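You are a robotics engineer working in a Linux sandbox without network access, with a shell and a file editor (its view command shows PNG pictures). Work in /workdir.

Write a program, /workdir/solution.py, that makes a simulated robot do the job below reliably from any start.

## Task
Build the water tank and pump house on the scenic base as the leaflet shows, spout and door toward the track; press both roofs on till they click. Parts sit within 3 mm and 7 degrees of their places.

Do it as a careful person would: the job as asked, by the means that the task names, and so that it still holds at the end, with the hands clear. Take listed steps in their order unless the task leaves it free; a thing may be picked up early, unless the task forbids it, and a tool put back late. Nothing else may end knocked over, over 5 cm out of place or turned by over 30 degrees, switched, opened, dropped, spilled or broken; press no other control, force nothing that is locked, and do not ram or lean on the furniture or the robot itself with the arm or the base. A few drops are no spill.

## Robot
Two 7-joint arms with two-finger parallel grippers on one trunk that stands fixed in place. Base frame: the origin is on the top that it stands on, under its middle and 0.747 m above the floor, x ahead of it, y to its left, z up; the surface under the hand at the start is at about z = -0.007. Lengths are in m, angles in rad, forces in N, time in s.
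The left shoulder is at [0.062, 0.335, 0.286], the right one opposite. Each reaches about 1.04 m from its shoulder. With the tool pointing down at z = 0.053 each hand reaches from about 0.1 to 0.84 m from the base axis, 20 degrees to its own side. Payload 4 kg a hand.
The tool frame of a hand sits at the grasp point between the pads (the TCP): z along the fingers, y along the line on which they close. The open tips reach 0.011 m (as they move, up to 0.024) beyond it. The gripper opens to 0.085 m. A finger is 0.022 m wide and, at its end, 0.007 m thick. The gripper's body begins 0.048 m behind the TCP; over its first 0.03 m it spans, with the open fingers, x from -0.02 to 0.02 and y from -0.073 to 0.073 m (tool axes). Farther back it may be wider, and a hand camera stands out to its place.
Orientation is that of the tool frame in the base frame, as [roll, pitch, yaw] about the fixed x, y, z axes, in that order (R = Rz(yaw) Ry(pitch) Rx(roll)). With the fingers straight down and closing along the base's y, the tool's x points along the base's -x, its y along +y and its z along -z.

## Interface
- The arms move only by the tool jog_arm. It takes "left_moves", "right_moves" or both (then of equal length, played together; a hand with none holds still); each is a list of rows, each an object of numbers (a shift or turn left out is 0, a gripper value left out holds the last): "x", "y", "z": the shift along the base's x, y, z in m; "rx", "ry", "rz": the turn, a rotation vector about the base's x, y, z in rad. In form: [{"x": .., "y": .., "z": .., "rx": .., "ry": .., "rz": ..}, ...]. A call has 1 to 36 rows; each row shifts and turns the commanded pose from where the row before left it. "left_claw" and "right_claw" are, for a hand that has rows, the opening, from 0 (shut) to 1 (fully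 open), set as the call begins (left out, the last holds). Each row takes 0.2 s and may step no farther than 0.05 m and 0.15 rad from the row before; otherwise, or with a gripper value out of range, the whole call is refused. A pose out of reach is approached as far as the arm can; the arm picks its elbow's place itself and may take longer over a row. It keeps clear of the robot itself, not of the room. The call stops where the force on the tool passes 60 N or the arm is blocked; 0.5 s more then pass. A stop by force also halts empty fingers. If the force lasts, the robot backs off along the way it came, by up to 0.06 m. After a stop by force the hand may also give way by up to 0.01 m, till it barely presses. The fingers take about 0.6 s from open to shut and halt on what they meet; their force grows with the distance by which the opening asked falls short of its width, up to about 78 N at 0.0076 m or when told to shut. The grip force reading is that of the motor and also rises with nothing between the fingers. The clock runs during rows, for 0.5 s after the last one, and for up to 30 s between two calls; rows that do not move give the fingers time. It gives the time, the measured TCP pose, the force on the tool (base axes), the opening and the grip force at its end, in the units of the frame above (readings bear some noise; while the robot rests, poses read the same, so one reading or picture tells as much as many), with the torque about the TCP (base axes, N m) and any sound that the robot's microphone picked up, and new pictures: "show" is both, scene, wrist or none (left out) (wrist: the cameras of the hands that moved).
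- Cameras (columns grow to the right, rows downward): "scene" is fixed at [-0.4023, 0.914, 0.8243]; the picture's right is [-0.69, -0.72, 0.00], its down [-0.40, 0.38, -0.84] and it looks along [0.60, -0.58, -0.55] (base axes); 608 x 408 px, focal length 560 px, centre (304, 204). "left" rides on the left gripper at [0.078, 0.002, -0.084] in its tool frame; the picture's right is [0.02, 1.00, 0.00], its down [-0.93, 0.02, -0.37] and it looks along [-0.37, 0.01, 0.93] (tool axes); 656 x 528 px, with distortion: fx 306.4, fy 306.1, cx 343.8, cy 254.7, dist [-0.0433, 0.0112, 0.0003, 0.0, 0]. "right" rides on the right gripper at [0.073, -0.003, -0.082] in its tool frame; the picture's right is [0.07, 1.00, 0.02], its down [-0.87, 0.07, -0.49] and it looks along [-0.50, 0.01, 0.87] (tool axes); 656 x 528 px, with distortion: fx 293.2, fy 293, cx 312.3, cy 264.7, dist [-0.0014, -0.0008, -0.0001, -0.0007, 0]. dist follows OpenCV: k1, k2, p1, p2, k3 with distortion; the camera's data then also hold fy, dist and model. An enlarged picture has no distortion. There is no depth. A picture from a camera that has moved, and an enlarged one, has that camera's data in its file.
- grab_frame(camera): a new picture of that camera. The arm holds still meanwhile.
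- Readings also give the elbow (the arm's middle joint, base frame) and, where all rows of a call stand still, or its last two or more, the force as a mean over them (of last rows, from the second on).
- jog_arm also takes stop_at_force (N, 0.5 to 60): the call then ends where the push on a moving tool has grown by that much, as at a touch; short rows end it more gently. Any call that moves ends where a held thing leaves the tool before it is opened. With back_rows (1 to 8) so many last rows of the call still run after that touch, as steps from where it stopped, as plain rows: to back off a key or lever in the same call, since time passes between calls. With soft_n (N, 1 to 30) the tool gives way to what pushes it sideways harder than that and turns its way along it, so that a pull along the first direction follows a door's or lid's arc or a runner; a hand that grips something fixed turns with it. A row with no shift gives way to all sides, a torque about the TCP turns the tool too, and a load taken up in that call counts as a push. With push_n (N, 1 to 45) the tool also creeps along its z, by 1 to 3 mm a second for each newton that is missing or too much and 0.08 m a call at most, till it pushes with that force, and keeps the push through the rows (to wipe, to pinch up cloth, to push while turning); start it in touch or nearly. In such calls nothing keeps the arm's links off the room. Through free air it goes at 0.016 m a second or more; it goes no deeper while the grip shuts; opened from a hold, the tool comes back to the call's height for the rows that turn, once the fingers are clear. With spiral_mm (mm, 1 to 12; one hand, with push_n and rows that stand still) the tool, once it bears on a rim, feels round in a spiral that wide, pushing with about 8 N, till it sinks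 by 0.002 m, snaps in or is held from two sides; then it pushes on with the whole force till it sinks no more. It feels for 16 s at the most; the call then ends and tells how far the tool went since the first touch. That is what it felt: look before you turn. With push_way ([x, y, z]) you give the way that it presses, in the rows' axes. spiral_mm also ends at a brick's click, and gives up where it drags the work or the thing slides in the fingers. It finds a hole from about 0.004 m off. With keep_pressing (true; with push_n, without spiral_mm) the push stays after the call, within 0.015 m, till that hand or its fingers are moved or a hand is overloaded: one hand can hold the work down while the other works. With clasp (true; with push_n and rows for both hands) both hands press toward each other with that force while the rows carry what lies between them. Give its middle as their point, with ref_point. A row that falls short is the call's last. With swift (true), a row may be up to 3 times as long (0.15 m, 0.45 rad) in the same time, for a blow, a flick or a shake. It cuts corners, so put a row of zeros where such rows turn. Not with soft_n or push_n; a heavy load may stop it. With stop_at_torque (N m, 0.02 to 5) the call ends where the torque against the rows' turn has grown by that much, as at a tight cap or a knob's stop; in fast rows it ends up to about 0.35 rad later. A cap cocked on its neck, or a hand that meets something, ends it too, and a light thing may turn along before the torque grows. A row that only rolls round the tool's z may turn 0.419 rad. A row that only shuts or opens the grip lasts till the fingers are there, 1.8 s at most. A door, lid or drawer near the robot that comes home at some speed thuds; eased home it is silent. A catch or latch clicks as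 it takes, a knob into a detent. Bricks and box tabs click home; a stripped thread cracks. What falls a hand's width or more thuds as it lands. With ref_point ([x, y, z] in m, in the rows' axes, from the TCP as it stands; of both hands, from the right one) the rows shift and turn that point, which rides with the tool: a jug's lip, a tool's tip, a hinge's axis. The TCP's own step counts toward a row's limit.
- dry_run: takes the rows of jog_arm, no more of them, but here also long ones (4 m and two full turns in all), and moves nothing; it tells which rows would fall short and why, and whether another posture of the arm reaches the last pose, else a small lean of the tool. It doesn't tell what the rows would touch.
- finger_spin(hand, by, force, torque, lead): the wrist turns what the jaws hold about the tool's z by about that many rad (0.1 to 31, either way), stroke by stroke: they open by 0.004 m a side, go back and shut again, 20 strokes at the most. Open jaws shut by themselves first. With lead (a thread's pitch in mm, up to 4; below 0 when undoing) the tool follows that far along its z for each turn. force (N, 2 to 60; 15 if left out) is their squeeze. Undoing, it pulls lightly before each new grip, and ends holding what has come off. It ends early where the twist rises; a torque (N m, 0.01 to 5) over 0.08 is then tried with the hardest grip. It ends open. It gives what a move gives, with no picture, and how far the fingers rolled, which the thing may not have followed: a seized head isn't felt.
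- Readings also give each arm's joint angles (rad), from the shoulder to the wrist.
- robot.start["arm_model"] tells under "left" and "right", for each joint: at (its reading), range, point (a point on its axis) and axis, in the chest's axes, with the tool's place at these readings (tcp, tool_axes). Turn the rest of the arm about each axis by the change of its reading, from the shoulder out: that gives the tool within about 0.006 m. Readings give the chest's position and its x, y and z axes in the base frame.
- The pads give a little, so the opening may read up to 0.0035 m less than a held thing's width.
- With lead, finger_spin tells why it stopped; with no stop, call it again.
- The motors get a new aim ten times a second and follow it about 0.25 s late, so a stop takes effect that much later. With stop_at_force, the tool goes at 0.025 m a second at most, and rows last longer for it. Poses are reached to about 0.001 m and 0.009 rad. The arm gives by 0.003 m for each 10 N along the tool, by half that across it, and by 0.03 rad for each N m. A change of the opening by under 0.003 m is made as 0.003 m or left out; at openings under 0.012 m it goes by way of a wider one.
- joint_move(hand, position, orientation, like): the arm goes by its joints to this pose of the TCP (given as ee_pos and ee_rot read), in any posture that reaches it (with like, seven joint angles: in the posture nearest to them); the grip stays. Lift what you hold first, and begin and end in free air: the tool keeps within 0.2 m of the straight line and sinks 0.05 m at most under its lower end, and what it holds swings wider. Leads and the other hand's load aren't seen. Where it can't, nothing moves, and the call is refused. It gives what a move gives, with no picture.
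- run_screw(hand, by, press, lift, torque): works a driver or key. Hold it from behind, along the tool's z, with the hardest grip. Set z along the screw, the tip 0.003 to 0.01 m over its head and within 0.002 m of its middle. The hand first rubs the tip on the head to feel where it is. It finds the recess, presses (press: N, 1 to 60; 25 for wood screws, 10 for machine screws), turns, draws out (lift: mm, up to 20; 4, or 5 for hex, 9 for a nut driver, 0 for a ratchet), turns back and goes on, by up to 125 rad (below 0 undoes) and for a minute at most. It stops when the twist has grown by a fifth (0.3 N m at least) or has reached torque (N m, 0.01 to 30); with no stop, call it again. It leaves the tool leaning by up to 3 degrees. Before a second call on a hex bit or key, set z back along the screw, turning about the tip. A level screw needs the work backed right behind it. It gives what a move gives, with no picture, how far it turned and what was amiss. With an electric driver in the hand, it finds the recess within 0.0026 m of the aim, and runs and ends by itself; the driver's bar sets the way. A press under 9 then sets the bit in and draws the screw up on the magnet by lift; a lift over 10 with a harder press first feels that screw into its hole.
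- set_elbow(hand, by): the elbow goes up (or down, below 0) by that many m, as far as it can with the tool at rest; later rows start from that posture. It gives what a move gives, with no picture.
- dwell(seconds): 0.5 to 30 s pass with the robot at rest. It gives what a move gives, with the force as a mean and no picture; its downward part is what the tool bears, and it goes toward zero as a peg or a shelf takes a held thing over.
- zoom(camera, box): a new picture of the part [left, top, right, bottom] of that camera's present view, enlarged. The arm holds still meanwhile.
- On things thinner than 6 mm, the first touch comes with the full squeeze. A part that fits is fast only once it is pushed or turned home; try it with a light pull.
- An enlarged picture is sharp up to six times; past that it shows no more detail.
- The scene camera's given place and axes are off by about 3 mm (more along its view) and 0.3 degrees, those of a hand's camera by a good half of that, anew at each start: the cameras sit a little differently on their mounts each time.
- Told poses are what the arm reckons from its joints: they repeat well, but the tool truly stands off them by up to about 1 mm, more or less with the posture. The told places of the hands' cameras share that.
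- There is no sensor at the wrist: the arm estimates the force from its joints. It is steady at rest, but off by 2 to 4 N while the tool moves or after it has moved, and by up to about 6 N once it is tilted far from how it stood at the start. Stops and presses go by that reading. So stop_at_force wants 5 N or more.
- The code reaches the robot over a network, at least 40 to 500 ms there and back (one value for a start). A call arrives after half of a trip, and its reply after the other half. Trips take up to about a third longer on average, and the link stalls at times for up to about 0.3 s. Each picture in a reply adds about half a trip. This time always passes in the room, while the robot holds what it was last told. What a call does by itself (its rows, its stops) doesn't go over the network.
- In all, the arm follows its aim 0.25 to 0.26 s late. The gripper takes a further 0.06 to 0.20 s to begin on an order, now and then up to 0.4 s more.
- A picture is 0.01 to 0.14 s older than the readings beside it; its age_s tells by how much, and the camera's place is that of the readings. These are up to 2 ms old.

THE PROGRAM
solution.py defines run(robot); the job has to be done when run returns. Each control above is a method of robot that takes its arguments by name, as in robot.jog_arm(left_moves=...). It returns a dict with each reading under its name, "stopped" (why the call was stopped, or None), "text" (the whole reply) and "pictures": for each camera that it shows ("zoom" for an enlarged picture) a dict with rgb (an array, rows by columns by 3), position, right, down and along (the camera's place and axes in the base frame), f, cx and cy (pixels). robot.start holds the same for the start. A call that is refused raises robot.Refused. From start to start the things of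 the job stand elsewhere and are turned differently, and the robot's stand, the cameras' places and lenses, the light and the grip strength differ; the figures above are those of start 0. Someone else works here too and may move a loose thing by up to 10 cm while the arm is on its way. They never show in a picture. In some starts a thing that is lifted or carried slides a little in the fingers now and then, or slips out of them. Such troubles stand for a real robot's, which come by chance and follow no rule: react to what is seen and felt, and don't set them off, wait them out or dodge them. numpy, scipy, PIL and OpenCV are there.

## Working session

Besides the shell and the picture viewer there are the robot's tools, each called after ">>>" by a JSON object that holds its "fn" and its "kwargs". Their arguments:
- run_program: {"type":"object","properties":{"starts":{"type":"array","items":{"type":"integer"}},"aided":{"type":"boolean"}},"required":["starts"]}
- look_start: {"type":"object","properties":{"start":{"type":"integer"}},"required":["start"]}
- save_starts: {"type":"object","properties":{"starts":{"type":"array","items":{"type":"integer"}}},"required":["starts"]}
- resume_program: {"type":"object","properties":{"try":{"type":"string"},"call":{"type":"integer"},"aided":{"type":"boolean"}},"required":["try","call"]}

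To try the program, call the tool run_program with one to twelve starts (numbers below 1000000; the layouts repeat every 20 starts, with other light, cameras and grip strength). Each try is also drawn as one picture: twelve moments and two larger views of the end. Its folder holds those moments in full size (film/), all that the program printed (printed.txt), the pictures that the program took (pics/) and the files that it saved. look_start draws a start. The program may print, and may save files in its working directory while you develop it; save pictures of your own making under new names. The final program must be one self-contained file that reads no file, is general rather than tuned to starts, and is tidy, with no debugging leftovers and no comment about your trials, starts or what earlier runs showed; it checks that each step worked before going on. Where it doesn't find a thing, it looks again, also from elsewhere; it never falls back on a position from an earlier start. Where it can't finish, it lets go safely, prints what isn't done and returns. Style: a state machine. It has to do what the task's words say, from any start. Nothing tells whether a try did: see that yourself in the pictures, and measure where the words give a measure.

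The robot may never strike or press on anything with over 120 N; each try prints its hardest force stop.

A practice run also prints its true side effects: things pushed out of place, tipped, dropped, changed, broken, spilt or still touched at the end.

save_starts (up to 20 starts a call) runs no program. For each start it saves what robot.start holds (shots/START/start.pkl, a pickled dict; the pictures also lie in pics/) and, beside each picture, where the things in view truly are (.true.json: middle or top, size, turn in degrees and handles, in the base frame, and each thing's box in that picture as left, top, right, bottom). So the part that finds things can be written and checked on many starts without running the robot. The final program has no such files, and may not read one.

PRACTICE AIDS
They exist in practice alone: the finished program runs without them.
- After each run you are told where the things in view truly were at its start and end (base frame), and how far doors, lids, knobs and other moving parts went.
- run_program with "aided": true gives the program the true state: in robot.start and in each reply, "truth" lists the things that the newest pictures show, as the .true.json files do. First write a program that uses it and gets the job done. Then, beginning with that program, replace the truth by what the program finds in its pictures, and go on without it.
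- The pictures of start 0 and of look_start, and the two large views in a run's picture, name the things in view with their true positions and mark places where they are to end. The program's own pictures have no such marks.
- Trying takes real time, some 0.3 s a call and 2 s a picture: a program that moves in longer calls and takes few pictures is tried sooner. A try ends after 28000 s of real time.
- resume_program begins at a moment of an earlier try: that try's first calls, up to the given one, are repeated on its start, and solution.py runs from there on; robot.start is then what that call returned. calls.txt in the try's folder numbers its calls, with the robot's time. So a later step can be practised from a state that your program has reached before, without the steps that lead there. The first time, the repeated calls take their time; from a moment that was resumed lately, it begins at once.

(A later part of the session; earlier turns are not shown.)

```bash
cd /workdir; ls dev dev/src; wc -l dev/src/*; ls runs | tail -30
```

```text
dev:
bench.py
bench2.py
build.py
cal_base.py
cal_parts.py
common.py
dv.py
ed.py
mock.py
mock0.py
mont.py
ortho.py
params.py
plantest.py
rv.py
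scales.json
sol.py
src
t1.py
t2.py
t3.py
t4.py
t5.py
t6.py
t7.py
t8.py
t9.py
texts.txt
x1.py
xlib.py

dev/src:
a_geometry.py
b_kit.py
c_vision.py
d_search.py
e_arm.py
f_scene.py
g_plan.py
h_build.py
z_debug.py
   256 dev/src/a_geometry.py
   232 dev/src/b_kit.py
   196 dev/src/c_vision.py
   239 dev/src/d_search.py
   195 dev/src/e_arm.py
   260 dev/src/f_scene.py
   247 dev/src/g_plan.py
   453 dev/src/h_build.py
    82 dev/src/z_debug.py
  2160 total
007_start34
007_start45
008_start1
009_start1
009_start2
010_start1
010_start3
010_start4
011_start14
011_start4
011_start5
011_start7
011_start8
011_start9
012_start1
012_start12
012_start15
012_start17
012_start2
012_start5
013_start10
013_start11
013_start12
013_start13
013_start16
013_start18
013_start19
013_start2
013_start6
013_start7
```

```bash
cd /workdir/dev; cat src/h_build.py | head -520
```

```text
from src.g_plan import *  # DEV


# ---------------------------------------------------------------------------------------------
# The state machine
# ---------------------------------------------------------------------------------------------

SQUEEZE, HOVER = 5 * MM, 4 * MM
TOUCH = 8.0
PRESSES = (15.0, 25.0, 35.0, 48.0)
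PATIENCE = 10


class State(Enum):
    PREPARE = auto()
    CHOOSE = auto()
    SURVEY = auto()
    INSPECT = auto()
    PLAN = auto()
    TAKE = auto()
    HAND_OVER = auto()
    CARRY = auto()
    ALIGN = auto()
    INSERT = auto()
    PRESS = auto()
    RELEASE = auto()
    CHECK = auto()
    SET_DOWN = auto()
    RECOVER = auto()
    FINISH = auto()
    END = auto()


class Build:
    """Each state has a method of its name, which does the state's work and returns the next state."""

    def __init__(self, robot):
        self.arms = [Arm(robot, "left"), Arm(robot, "right")]
        self.scene = Scene()
        self.steps = list(STEPS)
        self.worker = self.arms[0]
        self.part = self.chosen = self.grip = self.resting = None
        self.setbacks = 0

    def run(self, state=State.PREPARE):
        while state is not State.END:
            log_state(self, state)  # LOG
            try:
                state = getattr(self, state.name.lower())()
            except Setback as setback:
                print(f"{state.name.lower()}: {setback}")
                self.setbacks += 1
                state = State.RECOVER

    # Helpers

    @property
    def step(self):
        return self.steps[0]

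    @property
    def seat(self):
        return self.scene.seat(self.step)

    @property
    def helper(self):
        return self.other(self.worker)

    def other(self, arm):
        return self.arms[arm is self.arms[0]]

    def arms_by_side(self, place):
        return sorted(self.arms, key=lambda arm: -arm.side * place[1])

    def held(self):
        """The part in the worker's fingers, where it is now."""
        self.part.body = self.part.body.at(self.worker.pose @ inverse(self.grip.tool))
        return self.part.body

    def state_with_part(self):
        if self.chosen.aside:
            return State.SET_DOWN
        return State.HAND_OVER if self.chosen.meeting is not None and self.worker is self.chosen.arm else State.CARRY

    def still_holds(self):
        return abs(self.worker.opening - self.grip.width) < 2.5 * MM

    def height(self):
        return self.held().pose[2, 3] - self.seat.pose[2, 3]

    def over_seat(self, height):
        """The tool pose that holds the part at a height over its seat."""
        return shifted(self.seat.pose @ self.grip.tool, height * Z)

    def obstacles_for(self, arm, hands=()):
        if self.grip:
            self.held()
        own_load = [self.part] if self.grip and arm is self.worker else []
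        return self.scene.obstacles(*own_load, hands=[self.other(arm).hand, *hands])

    def travel(self, arm, goal):
        if norm(goal[:3, 3] - arm.pose[:3, 3]) < 5 * MM and norm(turn_between(arm.pose, goal)) < 0.05:
            return
        load = self.held() if self.grip and arm is self.worker else None
        way = find_way(arm, goal, self.obstacles_for(arm), load)
        if way is None:
            raise Setback("there is no clear way")
        self.glide(arm, way[0])
        for pose in way[1:]:
            arm.swing_to(pose)
        self.glide(arm, goal)

    @staticmethod
    def glide(arm, goal, least=3 * MM):
        """A straight move on which nothing should be touched."""
        if norm(goal[:3, 3] - arm.pose[:3, 3]) > least and not arm.line_to(goal, stop_at_force=1.5 * TOUCH):
            raise Setback(arm.reply["stopped"])

    def park(self, arm):
        self.travel(arm, shifted(spin(Z, -arm.side * np.pi / 2) @ DOWN, (0.36, 0.02 + 0.38 * arm.side, 0.28)))

    def go_to_see(self, arm, points, distance, elevations, eyes=(), hands=(), sweep=np.pi):
        if arm.opening < FULL_OPENING - 3 * MM:
            arm.open_to(FULL_OPENING)
        for pose in viewpoints(arm, points, distance, elevations, self.obstacles_for(arm, hands), eyes, sweep)[:5]:
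            try:
                self.travel(arm, pose)
                return arm.rest()
            except Setback as setback:
                print(f"viewpoint: {setback}")
        raise Setback("there is no free viewpoint")

    def views_of_patch(self, number):
        middle = PATCHES[number]
        arm = self.helper if self.grip else self.arms_by_side(middle)[0]
        self.park(self.other(arm))
        square, views = np.c_[CORNERS, np.zeros(4)] * PATCH_HALF / 2, []
        for _ in range(2):
            self.go_to_see(arm, middle + square + 0.03 * Z, 0.39, (1.05,), [view.eye for view in views])
            views += [arm.look(middle + tile + square, 15 * MM) for tile in square]
        return views

    def views_of_walls(self):
        views = []
        for arm, heading in zip((*self.arms, self.arms[1]), np.add((0.3, -0.6, -1.4), RANDOM.uniform(-0.2, 0.2))):
            self.travel(arm, shifted(spin(Z, heading) @ spin(Y, -0.4) @ DOWN, (0.38, 0.03 + 0.3 * arm.side, 0.36)))
            arm.rest()
            views.append(arm.look(arm.hand.corners, 1.0))
        return views

    def find_leaflet(self):
        """The leaflet is only in the way; till it is found, the arms keep out of the back of the table."""
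        arm, scene = self.helper if self.grip else self.arms[0], self.scene
        self.park(self.other(arm))
        ahead = np.array([0.49, 0.0, 0.12])
        self.go_to_see(arm, ahead[None], 0.33, (0.7, 0.85), [ahead + Y])
        sighting = scene.seek_leaflet([arm.look(scene.base.body.corners, 1.0)])
        scene.leaflet.body = sighting.body if sighting.quality > FAINT else None

    def views_from_both(self, points, margin):
        own, side = [arm.look(points, margin) for arm in (self.worker, self.helper)]
        side.screens += own.screens
        return [own, side]

    def views_of_seat(self, body):
        """Pictures from both hands of a body and of what it is to sit on, made to agree on the latter."""
        views = self.views_from_both(np.r_[body.corners, self.scene.seat(step_under(self.step)).corners], 5 * MM)
        if not self.scene.register(self.step, views):
            raise Setback(f"the {self.step.on.name} did not show where expected")
        return views

    def measure_grip(self, views):
        leeway = Leeway((3, 1, 3), (0.02, 0.08, 0.04), axes=self.worker.pose[:3, :3])
        sighting = self.scene.sight(self.part, self.held().placing, leeway, views)
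        if sighting.quality < FAINT or not self.still_holds():
            raise Setback(f"the {self.part.kind.name} is not in the fingers as expected")
        self.part.body = sighting.body
        self.grip.tool = inverse(sighting.body.pose) @ self.worker.pose

    def sits_in_place(self):
        try:
            views = self.views_of_seat(self.seat)
        except Setback:
            return False
        sighting = self.scene.sight(self.part, self.seat.placing, Leeway(1.5, 0.04), views)
        self.part.body = turned_to_mark(self.part.kind.mark, sighting.body, views, loyalty=0.2).body
        shift, turn = self.part.body.middle - self.seat.middle, turn_between(self.seat.pose, self.part.body.pose)
        log_check(self, sighting, shift, turn)  # LOG
        return sighting.quality > FAINT and norm(shift) < 1.8 * MM and norm(turn) < np.radians(4.5)

    def grasp(self, arm, grip, leeway):
        """Comes up to the part, aims by a last look, and shuts the fingers on it."""
        part = self.part
        arm.misses.append(part.body.pose @ grip.tool)
        self.travel(arm, backed(part.body.pose @ grip.tool))
        arm.rest()
        sighting = self.scene.sight(part, part.body.placing, leeway, [arm.look(part.body.corners)])
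        if sighting.quality < FAINT:
            raise Setback(f"the {part.kind.name} is no longer where it was")
        part.body, tool = sighting.body, sighting.body.pose @ grip.tool
        arm.open_to(grip.opening)
        self.glide(arm, backed(tool, 20 * MM))
        arm.line_to(tool, pace=2.5 * MM, stop_at_force=TOUCH)
        if norm(arm.pose[:3, 3] - tool[:3, 3]) < 4 * MM:
            arm.open_to(grip.width - SQUEEZE)
            arm.rest()
        if abs(arm.opening - grip.width) > 2 * MM:
            self.let_go(arm, grip.opening)
            raise Setback(f"the fingers missed the {part.kind.name}")
        arm.misses.pop()

    @staticmethod
    def let_go(arm, opening):
        arm.open_to(opening)
        arm.line_to(backed(arm.pose), pace=8 * MM)

    def lower_and_let_go(self):
        """Lowers the held part till it bears on whatever is under it."""
        while (drop := self.held().corners[:, 2].min() - self.scene.table) > 0:
            goal = shifted(self.worker.pose, -min(drop + 2 * MM, 50 * MM) * Z)
            if not self.worker.line_to(goal, pace=1.5 * MM, stop_at_force=TOUCH):
                break
        self.held()
        opening, self.grip = self.grip.opening, None
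        self.let_go(self.worker, opening)

    # States

    def prepare(self):
        for arm in reversed(self.arms):
            arm.line_to(shifted(arm.pose, Z * (0.36 - arm.pose[2, 3])))
            self.park(arm)
            arm.calibrate()
        return State.SURVEY

    def choose(self):
        """Takes up the next step, with the nearest part of its kind."""
        if not self.steps or self.setbacks >= PATIENCE:
            return State.FINISH
        parts = [part for part in self.scene.parts if part.kind is self.step.kind and not part.seated_by]
        if not self.scene.base.body or not any(part.body for part in parts):
            return State.SURVEY
        if self.grip:
            return self.state_with_part()
        self.part = min((part for part in parts if part.body),
                        key=lambda part: norm(part.body.middle - self.seat.middle))
        return State.INSPECT

    def survey(self):
        """Looks over the table for all the things that have no known place."""
        scene, views = self.scene, functools.cache(self.views_of_patch)
        if scene.walls is UNSEEN_WALLS and not self.grip:
            scene.walls = find_walls(self.views_of_walls())
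        for thing in [thing for thing in scene.things if not thing.body]:
            if thing is scene.leaflet:
                self.find_leaflet()
            else:
                scene.find(thing, views)
            if not scene.base.body:
                raise Setback("the base was not found")
        if not any(part.body for part in scene.parts if part.kind is self.step.kind and not part.seated_by):
            raise Setback(f"the {self.step.kind.name} was not found")
        return State.CHOOSE

    def inspect(self):
        """Looks closely at the part and its neighbours from two sides, or more till its mark is certain."""
        part, mark, close = self.part, self.part.kind.mark, []
        self.worker = self.arms_by_side(part.body.middle)[0]
        self.park(self.helper)
        for elevations in ((0.8, 1.0), (1.0, 1.2), (1.2, 1.4), (1.0, 1.2)):
            self.go_to_see(self.worker, part.body.spread(40), 0.24, elevations, [view.eye for view in close])
            close.append(self.worker.look(part.body.corners, 35 * MM))
            if len(close) > 1:
                sighting = self.scene.examine(part, part.body, close)
                if sighting.quality < FAIR:
                    part.lose()
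                    raise Setback(f"the {part.kind.name} is not where it seemed to be")
                confirmed, part.body = part.kind.turn_apart(part.body, sighting.body) < 0.3, sighting.body
                if not mark or confirmed and turned_to_mark(mark, part.body, close).quality > mark.needed:
                    break
        wide = self.worker.look(part.body.corners, 0.15)
        known = len(self.scene.bodies())
        self.scene.refresh([*close, wide], part)
        if len(self.scene.bodies()) < known:
            raise Setback("something has been moved")
        return State.PLAN

    def plan(self):
        part = self.part
        self.chosen = best_plan(self.arms_by_side(part.body.middle), part.kind, part.body, self.seat,
                                self.scene.obstacles(part), may_put_aside=not (self.chosen and self.chosen.aside))
        if not self.chosen:
            raise Setback(f"there is no room to grip the {part.kind.name}")
        log_plan(self)  # LOG
        return State.TAKE

    def take(self):
        self.worker = self.chosen.arm
        self.park(self.helper)
        self.grasp(self.worker, self.chosen.grip, Leeway((2, 2, 0.4), (0.005, 0.005, 0.02)))
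        self.grip, self.resting = self.chosen.grip, self.part.body
        self.glide(self.worker, shifted(self.worker.pose, 40 * MM * Z))
        return self.state_with_part()

    def hand_over(self):
        """Passes a part that could not be taken the right way round to the other hand."""
        giver, taker, part = self.worker, self.helper, self.part
        self.travel(giver, self.chosen.meeting @ self.grip.tool)
        self.go_to_see(taker, self.held().spread(40), 0.24, (0.2, 0.5, 0.8), [giver.eye])
        giver.rest()
        self.measure_grip(self.views_from_both(part.body.corners, 15 * MM))
        source = Station(taker, part.kind, part.body, self.scene.obstacles(part, hands=[giver.hand]),
                         TAKING_GAPS, in_air=True)
        plan = plan_direct(source, Station(taker, part.kind, self.seat, self.scene.obstacles(part), LEAVING_GAPS))
        if not plan:
            raise Setback(f"there is no room for the other hand on the {part.kind.name}")
        self.travel(taker, backed(part.body.pose @ plan.grip.tool, 2 * STANDOFF))
        self.glide(taker, backed(taker.pose, -STANDOFF))
        try:
            self.grasp(taker, plan.grip, Leeway(1, 0.01))
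            opening, self.worker, self.grip, self.resting = self.grip.opening, taker, plan.grip, self.seat
            self.let_go(giver, opening)
        finally:
            self.glide(self.helper, backed(self.helper.pose))
        self.park(giver)
        return State.CARRY

    def carry(self):
        """Brings the part high over its seat, and the other hand to where it can watch."""
        scene, worker = self.scene, self.worker
        grip = Station(worker, self.part.kind, self.seat, scene.obstacles(self.part), LEAVING_GAPS).adapt(self.grip)
        if not grip:
            return State.SET_DOWN
        self.grip, self.resting = grip, self.seat
        self.park(self.helper)
        top = max(thing.body.corners[:, 2].max() for thing in scene.things if thing.seated_by or thing is scene.base)
        self.travel(worker, self.over_seat(top + 20 * MM - self.seat.pose[2, 3]))
        entering = self.seat.at(shifted(self.seat.pose, self.step.depth * MM * Z))
        points = np.r_[entering.spread(40), scene.seat(step_under(self.step)).spread(30) + MM * Z]
        hands = [hand_at(backed(self.over_seat(0), back), grip.opening, fine=True) for back in (0, STANDOFF)]
        self.go_to_see(self.helper, points, 0.29, (0.45, 0.6, 0.8), [(self.over_seat(0) @ worker.mount)[:3, 3]],
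                       hands, sweep=1.1)
        worker.rest()
        own, side = worker.look(self.held().corners, 15 * MM), self.helper.look(points, 1.0)
        side.screens += own.screens
        if not scene.follow(scene.base, [side]):
            scene.base.lose()
            raise Setback("the base has been moved")
        self.measure_grip([own, side])
        return State.ALIGN

    def align(self):
        """Holds the part just over its seat, and corrects its pose by what both cameras show."""
        height = self.step.depth * MM * self.scene.scale + HOVER
        self.glide(self.worker, self.over_seat(max(height, self.height())))
        self.glide(self.worker, self.over_seat(height))
        for _ in range(4):
            self.worker.rest()
            self.measure_grip(self.views_of_seat(self.held()))
            miss = norm(self.part.body.corners - self.seat.corners - height * Z).max()
            note(f"miss {miss / MM:.1f}")  # LOG
            if miss > 12 * MM:
                break
            self.glide(self.worker, self.over_seat(height), least=0.0)
            if miss < 2.5 * MM:
                return State.INSERT
        raise Setback(f"the {self.part.kind.name} would not line up with its seat")

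    def insert(self):
        """Lowers the part into its seat, and feels for the way in if it bears on the rim."""
        allowed = (0.7 if self.step.clicks else 0.4) * self.step.depth * MM
        self.worker.heard_click = False
        self.worker.line_to(self.over_seat(-MM), pace=1.3 * MM, stop_at_force=TOUCH)
        note(f"short {self.height() / MM:.1f}")  # LOG
        if self.height() > allowed:
            self.worker.jog([np.zeros(6)] * 2, push_n=TOUCH, push_way=[0, 0, -1], spiral_mm=2.0)
            note(f"spiral {self.height() / MM:.1f}")  # LOG
        if self.height() > allowed:
            raise Setback(f"the {self.part.kind.name} caught on the way in")
        return State.PRESS if self.step.clicks else State.RELEASE

    def press(self):
        """Presses a roof down, harder each time, till it clicks."""
        for force in PRESSES:
            self.worker.line_to(shifted(self.worker.pose, -25 * MM * Z), pace=0.7 * MM, stop_at_force=force)
            note(f"press {force} {self.height() / MM:.1f}")  # LOG
            if self.worker.heard_click:
                return State.RELEASE
        raise Setback(f"the {self.part.kind.name} did not click")

    def release(self):
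        opening, self.grip = self.grip.opening, None
        self.part.body = self.seat
        self.let_go(self.worker, opening)
        return State.CHECK

    def check(self):
        """Looks whether the part sits in its place, and from elsewhere if it does not seem to."""
        self.worker.open_to(max(self.worker.opening, 50 * MM))
        self.worker.rest()
        if not self.sits_in_place():
            for arm in (self.worker, self.helper):
                self.go_to_see(arm, self.seat.spread(40), 0.26, (0.6, 0.8), [self.other(arm).eye], sweep=1.1)
            if not self.sits_in_place():
                raise Setback(f"the {self.part.kind.name} does not sit in its place")
        self.part.seated_by, self.part.body = self.step, self.seat
        self.steps.pop(0)
        self.setbacks = 0
        return State.CHOOSE

    def set_down(self):
        """Lays the held part on a free spot of the table, to be taken anew."""
        self.park(self.helper)
        tool = free_spot(self.worker, self.resting, self.grip, self.obstacles_for(self.worker))
        if tool is None:
            raise Setback(f"there is no free spot for the {self.part.kind.name}")
        self.travel(self.worker, shifted(tool, 25 * MM * Z))
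        self.lower_and_let_go()
        self.setbacks += 1
        return State.CHOOSE

    def recover(self):
        """Lifts the working hand clear, and notes if it has lost its part."""
        self.worker.rest()
        if self.grip and not self.still_holds():
            self.held()
            self.part.lose()
            self.grip = None
        rise = np.clip(0.2 - self.worker.pose[2, 3], 0, 50 * MM)
        self.worker.line_to(shifted(self.worker.pose, rise * Z), pace=8 * MM)
        if self.grip and self.setbacks in (PATIENCE // 2, PATIENCE):
            return State.SET_DOWN
        if self.setbacks >= PATIENCE:
            return State.FINISH
        return State.CHOOSE if all(thing.body for thing in self.scene.things) else State.SURVEY

    def finish(self):
        if self.grip:
            self.lower_and_let_go()
        for arm in self.arms:
            try:
                self.park(arm)
            except Setback as setback:
                print(f"parking: {setback}")
        if self.steps:
            print("Not done:", ", ".join(step.kind.name for step in self.steps))
        else:
            print("The water tank and the pump house are built.")
        return State.END


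def run(robot):
    Build(robot).run()
```

```bash
cd /workdir/dev; cat src/f_scene.py src/g_plan.py
```

```text
from src.e_arm import *  # DEV


# ---------------------------------------------------------------------------------------------
# The leaflet's steps, and what is known of the things on the table
# ---------------------------------------------------------------------------------------------

@dataclass(eq=False)
class Step:
    """A part goes `depth` mm deep into its seat, till its foot is at `place` on another thing."""
    kind: Kind
    on: Kind
    place: tuple
    depth: float = 0.0
    turn: float = 0.0
    clicks: bool = False


SITES = (Step(TOWER_SITE, BASE, (*TOWER, 0)), Step(HOUSE_SITE, BASE, (*HOUSE, 0)))
STEPS = (
    Step(CASING, TOWER_SITE, (0, 0, 0), 7),
    Step(FRAME, TOWER_SITE, (-22, 0, 0), 7),
    Step(FRAME, TOWER_SITE, (22, 0, 0), 7),
    Step(PLATFORM, TOWER_SITE, (0, 0, 47), 5),
    Step(TANK, PLATFORM, (0, 0, 8.4), 4),
    Step(ROUND_ROOF, TANK, (0, 0, 42), 6, clicks=True),
    Step(LADDER, TOWER_SITE, (38.3, 0, 0), 7),
    Step(DOOR_WALL, HOUSE_SITE, (0, -18.5, 0), 36),
    Step(BACK_WALL, HOUSE_SITE, (0, 18.5, 0), 36),
    Step(END_WALL, HOUSE_SITE, (-24.5, 0, 0), 36, turn=np.pi / 2),
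    Step(END_WALL, HOUSE_SITE, (24.5, 0, 0), 36, turn=np.pi / 2),
    Step(GABLED_ROOF, HOUSE_SITE, (0, 0, 31.2), 5, clicks=True),
    Step(CHIMNEY, GABLED_ROOF, (0, 0, 20.7), 5),
)


def step_under(step):
    return next(other for other in SITES + STEPS if other.kind is step.on)


FAINT, FAIR, CLEAR = 0.36, 0.48, 0.6
PATCHES, PATCH_HALF = np.array([(0.33, y, 0.0) for y in (0.0, 0.3, -0.3)]), 0.21
TABLE_HEIGHT = -0.007
UNSEEN_WALLS = ((X, 0.6), (-Y, 0.5))
TRUNK = Body(Shape([box((-100, 130), 120, (0, 160)), lathe([(45, 0), (45, 800)], sides=12)]
                   + [solid for y in (-330, 330) for solid in (rod((60, y, 0), (60, y, 350), (55, 55), sides=12),
                                                               box((-10, 130), (y - 70, y + 70), (-10, 5)))],
                   8 * MM, 10 * MM), np.eye(4))
UNSEEN_BACK = Body(Shape([box((500, 800), 600, (0, 280))], 10 * MM, 15 * MM), np.eye(4))


def find_walls(views):
    """The room's walls behind and to the right, as (direction, distance), by where the green table top ends."""
    tones = [cv2.blur(view.tones, (3, 3)) for view in views]

    def edge(heading, nearest):
        distances, lengths = nearest + np.arange(0, 0.4, 5 * MM), 0
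        points = carry(spin(Z, heading), grid(distances, np.arange(-0.8, 0.8, 10 * MM), [TABLE_HEIGHT]))
        for view, image in zip(views, tones):
            red = sample(image, view.project(points).reshape(len(distances), -1, 2))[..., 0]
            red[~view.sees(points).reshape(red.shape)] = np.nan
            lengths += ((red[4:] - red[:-4] > 0.05) & (red[:-4] < 0.02)).sum(1) * 10 * MM
        lengths = ndimage.uniform_filter(lengths, 3)
        return lengths.max(), (carry(spin(Z, heading), X), distances[2 + lengths.argmax()] - 15 * MM)

    corners = [zip(edge(heading, 0.58), edge(heading - np.pi / 2, 0.41)) for heading in np.arange(-0.5, 0.5, 0.01)]
    lengths, walls = max(map(tuple, corners), key=lambda corner: np.prod(corner[0]))
    note(f"walls {np.array(lengths) * 100} {[(np.round(d[1], 2).item(), np.round(x, 3).item()) for d, x in walls]}")  # LOG
    return walls if min(lengths) > 0.15 else UNSEEN_WALLS


class Obstacles:
    """Bodies to keep clear of, on a table between walls."""

    def __init__(self, bodies, table=-1.0, walls=()):
        self.bodies, self.table, self.walls = bodies, table, walls
        self.clouds = [body.cloud for body in bodies]

    def clearance(self, body, limit):
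        """How far a body is from the nearest of them, up to a limit."""
        corners, shape = body.corners, body.shape
        gaps = [limit, corners[:, 2].min() - self.table]
        gaps += [distance - (corners @ direction).max() for direction, distance in self.walls]
        low, high = shape.corners.min(0) - limit, shape.corners.max(0) + limit
        for other, cloud in zip(self.bodies, self.clouds):
            outer = body.inward(other.corners)
            if (outer.max(0) > low).all() and (outer.min(0) < high).all():
                points = body.inward(cloud)
                points = points[((points > low) & (points < high)).all(1)]
                gaps.append(shape.gap(points).min(initial=1) * body.scale)
        return min(gaps)

    def hidden_share(self, eye, points):
        return np.any([body.hides(eye, points) for body in self.bodies], 0).mean()


@dataclass(eq=False)
class Thing:
    """A thing on the table.  While it has no body, it is sought, first of all near `last_seen`."""
    kind: Kind
    body: Body = None
    last_seen: np.ndarray = None
    seated_by: Step = None

    def lose(self):
        self.body, self.last_seen = None, self.body.middle


class Scene:
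    def __init__(self):
        self.base, self.leaflet = Thing(BASE), Thing(LEAFLET)
        self.boards = [Thing(kind) for kind in BOARDS]
        self.parts = sorted((Thing(step.kind) for step in STEPS), key=lambda part: -part.kind.shape.area)
        self.things = [self.base, self.leaflet, *self.boards, *self.parts]
        self.scale, self.table, self.walls = None, TABLE_HEIGHT, UNSEEN_WALLS
        self.bare_base = []

    def bodies(self, *but):
        return [thing.body for thing in self.things if thing.body and thing not in but]

    def obstacles(self, *but, hands=()):
        unseen = [] if self.leaflet.body else [UNSEEN_BACK]
        return Obstacles([TRUNK, *unseen, *self.bodies(*but), *hands], self.table, self.walls)

    def seat(self, step):
        """The step's part as it is to stand."""
        under = self.base.body if step.on is BASE else self.seat(step_under(step))
        place = pose_of(np.multiply(step.place, MM * self.scale), step.turn * Z)
        return Body(step.kind.shape, under.pose @ place, self.scale)

    def put(self, thing, body):
        """Notes where a thing is.  What is seated on the base goes with it."""
        thing.body = body
        if self.scale is None:
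            self.scale, self.table = body.scale, body.corners[:, 2].min()
        for part in self.parts:
            if part.seated_by and self.base.body:
                part.body = self.seat(part.seated_by)

    def patches_for(self, thing):
        """The numbers of the table's patches, in the order in which a thing is likely to lie in them."""
        order = [step.kind for step in STEPS]
        board = self.boards[order.index(thing.kind) > order.index(LADDER)] if thing in self.parts else thing
        if thing.last_seen is not None:
            likely = thing.last_seen
        elif board.body:
            likely = board.body.middle
        else:
            likely = PATCHES[[self.base, *self.boards].index(board)]
        return np.argsort(norm(PATCHES - likely))

    def sight(self, thing, guesses, leeway, views, blanks=()):
        """The best sighting of a thing from some guessed placings."""
        sightings = search(thing.kind, np.reshape(guesses, (-1, 4, 4)), leeway, views, self.bodies(thing), blanks)
        log("sight", thing.kind, sightings, views, guesses, leeway, self.bodies(thing))  # LOG
        return sightings[0] if sightings else Sighting(thing.body, 0.0)

    def find(self, thing, views_of):
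        """Seeks a thing patch by patch; `views_of` gives the views of a patch."""
        best = Sighting(None, FAINT)
        for number in map(int, self.patches_for(thing)):
            sightings = [best, self.seek(thing, PATCHES[number], views_of(number))]
            if number == 0 and thing in self.parts:
                sightings.append(self.seek_on_base(thing, views_of(number)))
            best = max(sightings, key=lambda sighting: sighting.quality)
            if best.quality > CLEAR:
                break
        if best.body:
            self.put(thing, best.body)
            if thing is self.base and not self.bare_base:
                self.bare_base = [replace(view, pose=inverse(best.body.pose) @ view.pose, screens=[])
                                  for view in views_of(0)]

    def seek(self, thing, middle, views):
        """The best sighting of a thing that rests on the table or on a board, in the patch round a middle."""
        places = self.places(middle)
        if thing is self.base:
            leeway = Leeway((30, 30, 1), (0, 0, 0.3)) if self.scale else Leeway((30, 30, 10), (0, 0, 0.3), 0.08)
            return self.sight(thing, resting_guesses(BASE, self.scale or 1.0, places, views), leeway, views)
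        if thing in self.boards:
            guesses = resting_guesses(thing.kind, self.scale, places, views)
            return self.sight(thing, guesses, Leeway((30, 30, 1), (0, 0, 0.3)), views)
        for board in self.boards:
            if board.body:
                places[board.body.gap(places + 2 * MM * Z) < 0, 2] += 6 * MM * self.scale
        for body in self.bodies(*self.boards, *self.parts):
            places = places[body.gap(places + 2 * MM * Z) > 3 * MM]
        if thing.kind is LADDER and self.boards[0].body:
            in_holder = self.boards[0].body.placing @ pose_of(LADDER_HOLDER * MM)
            if (sighting := self.sight(thing, in_holder, Leeway(1, 0.02), views)).quality > FAIR:
                return Sighting(sighting.body, 1.0)
        return self.seek_part(thing, places, views, self.bodies(*self.boards))

    def seek_on_base(self, part, views):
        base = self.base.body
        places = base.outward(RANDOM.uniform(base.shape.corners.min(0), base.shape.corners.max(0), (20000, 3))
                              * [1, 1, 0])
        blanks = [replace(view, pose=base.pose @ view.pose) for view in self.bare_base]
        return self.seek_part(part, places, views, self.bodies(self.base, *self.boards), blanks)

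    def seek_part(self, part, places, views, masks, blanks=()):
        masked = [replace(view, screens=view.screens + masks, slabs=self.bodies(*self.parts)) for view in views]
        sightings = []
        for upright in (True, False):
            guesses = resting_guesses(part.kind, self.scale, places, masked, upright)
            rough = self.sight(part, guesses, Leeway((10, 10, 3), (0.1, 0.1, 0.5)), masked, blanks)
            exact = self.examine(part, rough.body, views) if rough.quality > FAINT else rough
            sightings.append(Sighting(exact.body, min(exact.quality, rough.quality)))
            if sightings[-1].quality > CLEAR:
                break
        return max(sightings, key=lambda sighting: sighting.quality)

    def seek_leaflet(self, views):
        behind = self.base.body.pose @ pose_of((0, 0.2, -20 * MM * self.scale))
        return self.sight(self.leaflet, behind, Leeway((50, 50, 1), (0, 0, 0.2)), views)

    def places(self, middle, count=60000):
        return np.c_[middle[:2] + RANDOM.uniform(-PATCH_HALF, PATCH_HALF, (count, 2)), np.full(count, self.table)]

    def examine(self, part, body, views):
        """The sighting of a part that lies about where a body does, in whichever way round."""
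        sights = np.unique(np.round([unit(view.eye - body.middle) for view in views], 2), axis=0)
        nearer = [shifted(body.placing, by * MM * sight) for sight in sights for by in (-8, -4, 3, 6, 9, 12)]
        sighting = self.sight(part, [*lookalikes(body), *nearer], Leeway(3, 0.06), views)
        if part.kind.mark and sighting.quality > FAINT:
            marked = turned_to_mark(part.kind.mark, sighting.body, views).body
            sighting = self.sight(part, marked.placing, Leeway(2, 0.04), views)
        return sighting

    def follow(self, thing, views):
        """Brings a thing's place up to date.  Tells whether it was still about there."""
        turn = 2 * MM / thing.body.radius
        sighting = self.sight(thing, thing.body.placing, Leeway((3, 3, 0.7), (0, 0, turn)), views)
        if sighting.quality > FAINT:
            self.put(thing, sighting.body)
        return sighting.quality > FAINT

    def refresh(self, views, *but):
        """Follows the loose things that the views show, and loses those that are gone."""
        for thing in self.things:
            if thing.body and not thing.seated_by and thing not in (self.leaflet, *but):
                points, others = thing.body.spread(30), self.bodies(thing)
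                showing = [view for view in views if view.sees(points, others).mean() > 0.7]
                if showing and not self.follow(thing, showing):
                    thing.lose()

    def register(self, step, views):
        """Shifts the base to where the first view shows the step's seat, and the other views to agree."""
        under = self.seat(step_under(step))
        others = [part.body for part in self.parts if part.body and part.kind is not step.on]
        found = [search(step.on, under.placing[None], Leeway((2, 2, 0.6)), [view], others)[0] for view in views]
        for view, each in zip(views, found):  # LOG
            log("register", step.on, [each], [view], under.placing, Leeway((2, 2, 0.6)), others)  # LOG
        if min(sighting.quality for sighting in found) < FAINT:
            return False
        shifts = [sighting.body.middle - under.middle for sighting in found]
        self.put(self.base, self.base.body.at(shifted(self.base.body.pose, shifts[0])))
        for view, shift in zip(views, shifts):
            view.pose = shifted(view.pose, shifts[0] - shift)
        return True
from src.f_scene import *  # DEV


# ---------------------------------------------------------------------------------------------
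# Planning grips, viewpoints and ways.  Costs count like millimetres of clearance given up.
# ---------------------------------------------------------------------------------------------

ROOMY, TIGHTEST, GIVE = 4 * MM, 0.3 * MM, 2 * MM
TAKING_GAPS = ((6 * MM, 0.0), (4 * MM, 0.3), (2.5 * MM, 0.6))
LEAVING_GAPS = ((2.5 * MM, 0.0),)
HANDOVER_COST, ASIDE_COST, MISS_COST, WORST_COST = 3.0, 6.0, 4.0, 40.0


@dataclass
class Grip:
    """The tool's pose in a part's frame, with the fingers shut to `width` and opened to `opening`."""
    tool: np.ndarray
    width: float
    cost: float
    opening: float = FULL_OPENING


@dataclass
class Plan:
    """An arm takes a part: to seat it, to hold it in a `meeting` pose for the other arm, or to put it `aside`."""
    arm: Arm
    grip: Grip
    cost: float
    meeting: np.ndarray = None
    aside: bool = False


@functools.cache
def grips_on(kind, scale):
    grips = []
    depths, offsets = ((7, 0), (4.8, 1), (3.2, 2.5)), ((0, 0), (5, 1), (-5, 1))
    for pinch, side, angle in itertools.product(kind.pinches, (1, -1), np.radians(range(0, 360, 15))):
        across, width = side * pinch.axis, pinch.width * MM * scale
        ahead = carry(spin(across, angle), X if across[2] else -Z)
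        middle = pose_of(np.multiply(pinch.point, MM * scale), np.c_[np.cross(across, ahead), across, ahead])
        grips += [Grip(middle @ pose_of((offset * MM, 0, depth * MM - fingertip(width))), width,
                       pinch.cost + shallow + aside)
                  for depth, shallow in depths for offset, aside in offsets]
    return grips


def lean_cost(upward):
    """The cost of a hand's lean, from the upward part of the tool's z."""
    lean = np.arccos(np.clip(-upward, -1, 1))
    return 2 * lean + 2 * lean ** 2


class Station:
    """A part at a place where an arm is to take it or to leave it."""

    def __init__(self, arm, kind, body, obstacles, gaps, in_air=False):
        self.arm, self.kind, self.body, self.obstacles, self.gaps = arm, kind, body, obstacles, gaps
        self.in_air = in_air
        self.itself = Obstacles([body])
        self.grips = grips_on(kind, body.scale)
        self.turns = np.array(kind.symmetries)
        upward = np.array([grip.tool[:3, 2] for grip in self.grips]) @ (body.pose @ self.turns)[:, 2, :3].T
        self.least_costs = self.lean_cost(upward.min(1))

    def lean_cost(self, upward):
        return 0.1 * lean_cost(upward) if self.in_air else np.where(upward < -0.45, lean_cost(upward), np.inf)

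    def adapt(self, grip):
        """The cheapest of a grip's symmetric twins, with an opening and its cost here; None if none will do."""
        best = None
        for cost, k in sorted((self.effort(grip, turn), k) for k, turn in enumerate(self.turns)):
            for gap, narrow in self.gaps:
                if cost + narrow < (best.cost if best else np.inf):
                    twin = Grip(self.turns[k] @ grip.tool, grip.width, cost + narrow, grip.width + 2 * gap)
                    twin.cost += self.crowding(twin)
                    if twin.cost < (best.cost if best else np.inf):
                        best = twin
        return best

    def effort(self, grip, turn):
        tool = self.body.pose @ turn @ grip.tool
        cost = float(self.lean_cost(tool[2, 2]))
        for pose in (shifted(tool, 0.05 * Z), backed(tool), tool):
            if cost == np.inf or (joints := self.arm.posture(pose)) is None:
                return np.inf
        misses = sum(norm(tool[:3, 3] - missed[:3, 3]) < 12 * MM and norm(turn_between(tool, missed)) < 0.4
                     for missed in self.arm.misses)
        across = max(0, -0.2 - self.arm.side * tool[1, 3])
        return cost + MISS_COST * misses + 60 * across + 0.04 * joints[6] ** 2 + 5 * max(0, abs(joints[6]) - 2.5)

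    def crowding(self, grip):
        """The cost of passing close to things.  As the arm gives, the tips may just touch what is under them."""
        tool = self.body.pose @ grip.tool
        backs = [-tool[:3, 2] * back for back in (GIVE, 15 * MM, 35 * MM)]
        ups = [] if self.in_air or tool[2, 2] < -0.99 else [Z * up * MM for up in (10, 25)]
        shut_gap, gap = self.obstacles.clearance(hand_at(shifted(tool, backs[0]), grip.width), ROOMY), ROOMY
        for by in backs + ups:
            if min(shut_gap, gap) >= TIGHTEST:
                gap = self.obstacles.clearance(hand_at(shifted(tool, by), grip.opening), gap)
        if min(shut_gap, gap) < TIGHTEST or self.itself.clearance(hand_at(tool, grip.opening), ROOMY) < 1.2 * MM:
            return np.inf
        hidden = self.obstacles.hidden_share((tool @ self.arm.mount)[:3, 3], self.body.spread(12))
        return 0.4 * ((ROOMY - gap) / MM) ** 2 + 0.2 * ((ROOMY - shut_gap) / MM) ** 2 + 0.5 * hidden

    def choices(self, count, ceiling):
        """The cheapest few grips that will do."""
        bounds = self.least_costs + [grip.cost for grip in self.grips]
        adapted = (replace(twin, cost=twin.cost + self.grips[k].cost) for k in np.argsort(bounds)
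                   if bounds[k] < ceiling and (twin := self.adapt(self.grips[k])))
        return list(itertools.islice((grip for grip in adapted if grip.cost < ceiling), count))


def plan_direct(source, seat, ceiling=WORST_COST):
    """The cheapest grip with which one arm both takes and seats a part."""
    best, bounds = None, source.least_costs + seat.least_costs + [grip.cost for grip in source.grips]
    for k in np.argsort(bounds):
        if bounds[k] >= ceiling:
            break
        grip = source.grips[k]
        if (leaving := seat.adapt(grip)) and (taking := source.adapt(grip)):
            cost = grip.cost + taking.cost + leaving.cost
            if cost < ceiling:
                best, ceiling = Plan(source.arm, taking, cost), cost - 0.3
    return best


def plan_handover(source, seat, ceiling):
    """A grip for one arm, and a pose in which it leaves room for a grip with which the other seats the part."""
    givers = source.choices(40, ceiling - HANDOVER_COST)
    takers = [replace(grip, tool=turn @ grip.tool) for grip in seat.choices(40 * bool(givers), ceiling)
              for turn in seat.turns[::max(1, len(seat.turns) // 4)]]
    pairs = []
    for giver in givers:
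        hand = Obstacles([hand_at(giver.tool, giver.opening, fine=True)])
        for taker in takers:
            if (cost := HANDOVER_COST + giver.cost + taker.cost) < ceiling:
                gap = hand.clearance(hand_at(taker.tool, taker.width + 8 * MM), 2 * ROOMY)
                pairs += [(cost + 0.5 * (2 * ROOMY - gap) / MM, giver, taker)] * bool(gap > 2 * MM)
    for cost, giver, taker in sorted((pair for pair in pairs if pair[0] < ceiling), key=lambda pair: pair[0])[:40]:
        meeting = meeting_pose(source.body, ((source.arm, giver), (seat.arm, taker)), source.obstacles)
        if meeting is not None:
            return Plan(source.arm, giver, cost, meeting)
    return None


def plan_aside(source, _, ceiling):
    """A grip with which a part can at least be put where it is easier to take."""
    plans = [Plan(source.arm, grip, grip.cost + ASIDE_COST, aside=True)
             for grip in source.choices(20, ceiling - ASIDE_COST)]
    return min(plans, key=lambda plan: plan.cost, default=None)


def best_plan(arms, kind, body, seat, obstacles, may_put_aside):
    """The cheapest way to begin with a part; the first arm is the nearer one."""
    near, far = [Station(arm, kind, body, obstacles, TAKING_GAPS) for arm in arms]
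    near_seat, far_seat = [Station(arm, kind, seat, obstacles, LEAVING_GAPS) for arm in arms]
    ways = [(plan_direct, near, near_seat), (plan_direct, far, far_seat),
            (plan_handover, near, far_seat), (plan_handover, far, near_seat),
            (plan_aside, near, None), (plan_aside, far, None)]
    best = None
    for planner, source, goal in ways:
        if planner is not plan_aside or not best or may_put_aside and body.pose[2, 2] > 0.9:
            best = planner(source, goal, best.cost - 1 if best else WORST_COST) or best
    return best


def meeting_pose(body, holds, obstacles):
    """A pose of a part in the air in which two arms, each from its own side, can hold it with ease."""
    def ease(pose):
        tools = [(arm, pose @ grip.tool) for arm, grip in holds]
        return sum(-arm.side * tool[1, 2] - 0.5 * tool[2, 2] for arm, tool in tools)

    poses = [pose_of(MEETING_PLACE - turn @ body.shape.middle, turn)
             for turn in Rotation.random(600, random_state=RANDOM).as_matrix()]
    for pose in sorted(poses, key=ease, reverse=True)[:100]:
        hands = [(arm, backed(pose @ grip.tool, back)) for arm, grip in holds for back in (0, 2 * STANDOFF)]
        if (all(arm.posture(tool, spare=0.15) is not None for arm, tool in hands)
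                and all(obstacles.clearance(hand_at(tool, FULL_OPENING), 0.02) >= 0.02 for _, tool in hands)):
            return pose
    return None


def viewpoints(arm, points, distance, elevations, obstacles, eyes, sweep):
    """Tool poses for looking at some points, the best first: a free sight from elsewhere than other eyes.

    The arm looks from its own side, or from up to `sweep` rad round from there.
    """
    target, rated = points.mean(0), []
    bearings = np.arange(RANDOM.uniform(0, 0.25) - sweep, sweep, 0.25) + arm.side * np.pi / 2
    for bearing, elevation in grid(bearings, elevations):
        for farther, aside in itertools.product((0, 0.05, 0.1), (0.25, -0.15)):
            pose = arm.viewpoint(target, bearing, elevation, distance + farther, aside)
            joints = arm.posture(pose)
            if joints is not None and obstacles.clearance(hand_at(pose, FULL_OPENING), 0.035) >= 0.035:
                eye = (pose @ arm.mount)[:3, 3]
                apart = min([abs(np.sin(bearing - np.arctan2(*(other - target)[1::-1]))) for other in eyes], default=0)
                across = max(0, 0.15 - arm.side * carry(pose, -HAND * Z)[1])
                effort = 0.05 * norm(joints - arm.joints) + 2 * across + 2 * farther - 0.3 * aside
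                rated.append((effort + 2 * obstacles.hidden_share(eye, points) - 2 * apart, pose))
                break
    return [pose for _, pose in sorted(rated, key=lambda entry: entry[0])]


def free_spot(arm, body, grip, obstacles):
    """A tool pose that rests a held body on the open table, within easy reach; or None."""
    around, handy = Obstacles(obstacles.bodies, walls=obstacles.walls), np.array([0.4, 0.25 * arm.side])
    height = obstacles.table + body.pose[2, 3] - body.corners[:, 2].min()
    places = sorted(handy + RANDOM.uniform(-0.25, 0.25, (400, 2)), key=lambda place: norm(place - handy))
    for room, place, turn in itertools.product((45 * MM, 20 * MM), places, (0, 1, -1)):
        there = body.at(shifted(spin(Z, turn) @ pose_of(turn=body.pose[:3, :3]), (*place, height)))
        tool = there.pose @ grip.tool
        hands = hand_at(tool, grip.opening), hand_at(backed(tool), FULL_OPENING)
        if (norm(place - arm.shoulder[:2]) > 0.29
                and all(arm.posture(shifted(hand.pose, rise * Z)) is not None for hand in hands for rise in (0, 0.06))
                and around.clearance(there, room) >= room
                and all(around.clearance(hand, 20 * MM) >= 20 * MM for hand in hands)):
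            return tool
    return None


def find_way(arm, goal, obstacles, load=None):
    """Poses to swing through from over the arm's pose to over the goal, no higher than need be; or None."""
    start = arm.pose
    movers = [hand_at(start, arm.opening)] + [load] * bool(load)

    def free(pose, room):
        return all(obstacles.clearance(body.at(pose @ inverse(start) @ body.pose), room) >= room for body in movers)

    def clear(first, last, room):
        postures = np.linspace(first, last, 3 + int(np.abs(last - first) @ [20, 20, 15, 15, 10, 10, 4]))
        return all(free(arm.pose_at(joints), room) for joints in RANDOM.permutation(postures))

    def raised(pose, level):
        return shifted(pose, Z * max(0, level - pose[2, 3]))

    ceiling = min(next((level for level in np.arange(pose[2, 3], 0.42, 0.015)
                        if not free(raised(pose, level + 0.015), 2 * MM)), 0.42) for pose in (start, goal))
    places = RANDOM.uniform((0.3, 0.15, 0.2), (0.5, 0.45, 0.36), (12, 3)) * [1, arm.side, 1]
    detours = [[shifted(spin(Z, RANDOM.uniform(1.5, 4.8)) @ DOWN, place)] for place in places]
    for room, detour in itertools.product((15 * MM, 6 * MM), [[]] + detours):
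        for level in np.arange(min(start[2, 3], goal[2, 3]), ceiling + MM, 0.045 if detour else 0.015):
            way = [raised(start, level), *detour, raised(goal, level)]
            postures = [arm.joints if level <= start[2, 3] else arm.posture(way[0]), *map(arm.posture, way[1:])]
            if (all(joints is not None for joints in postures)
                    and all(clear(*pair, room) for pair in itertools.pairwise(postures))):
                return way
    return None
```

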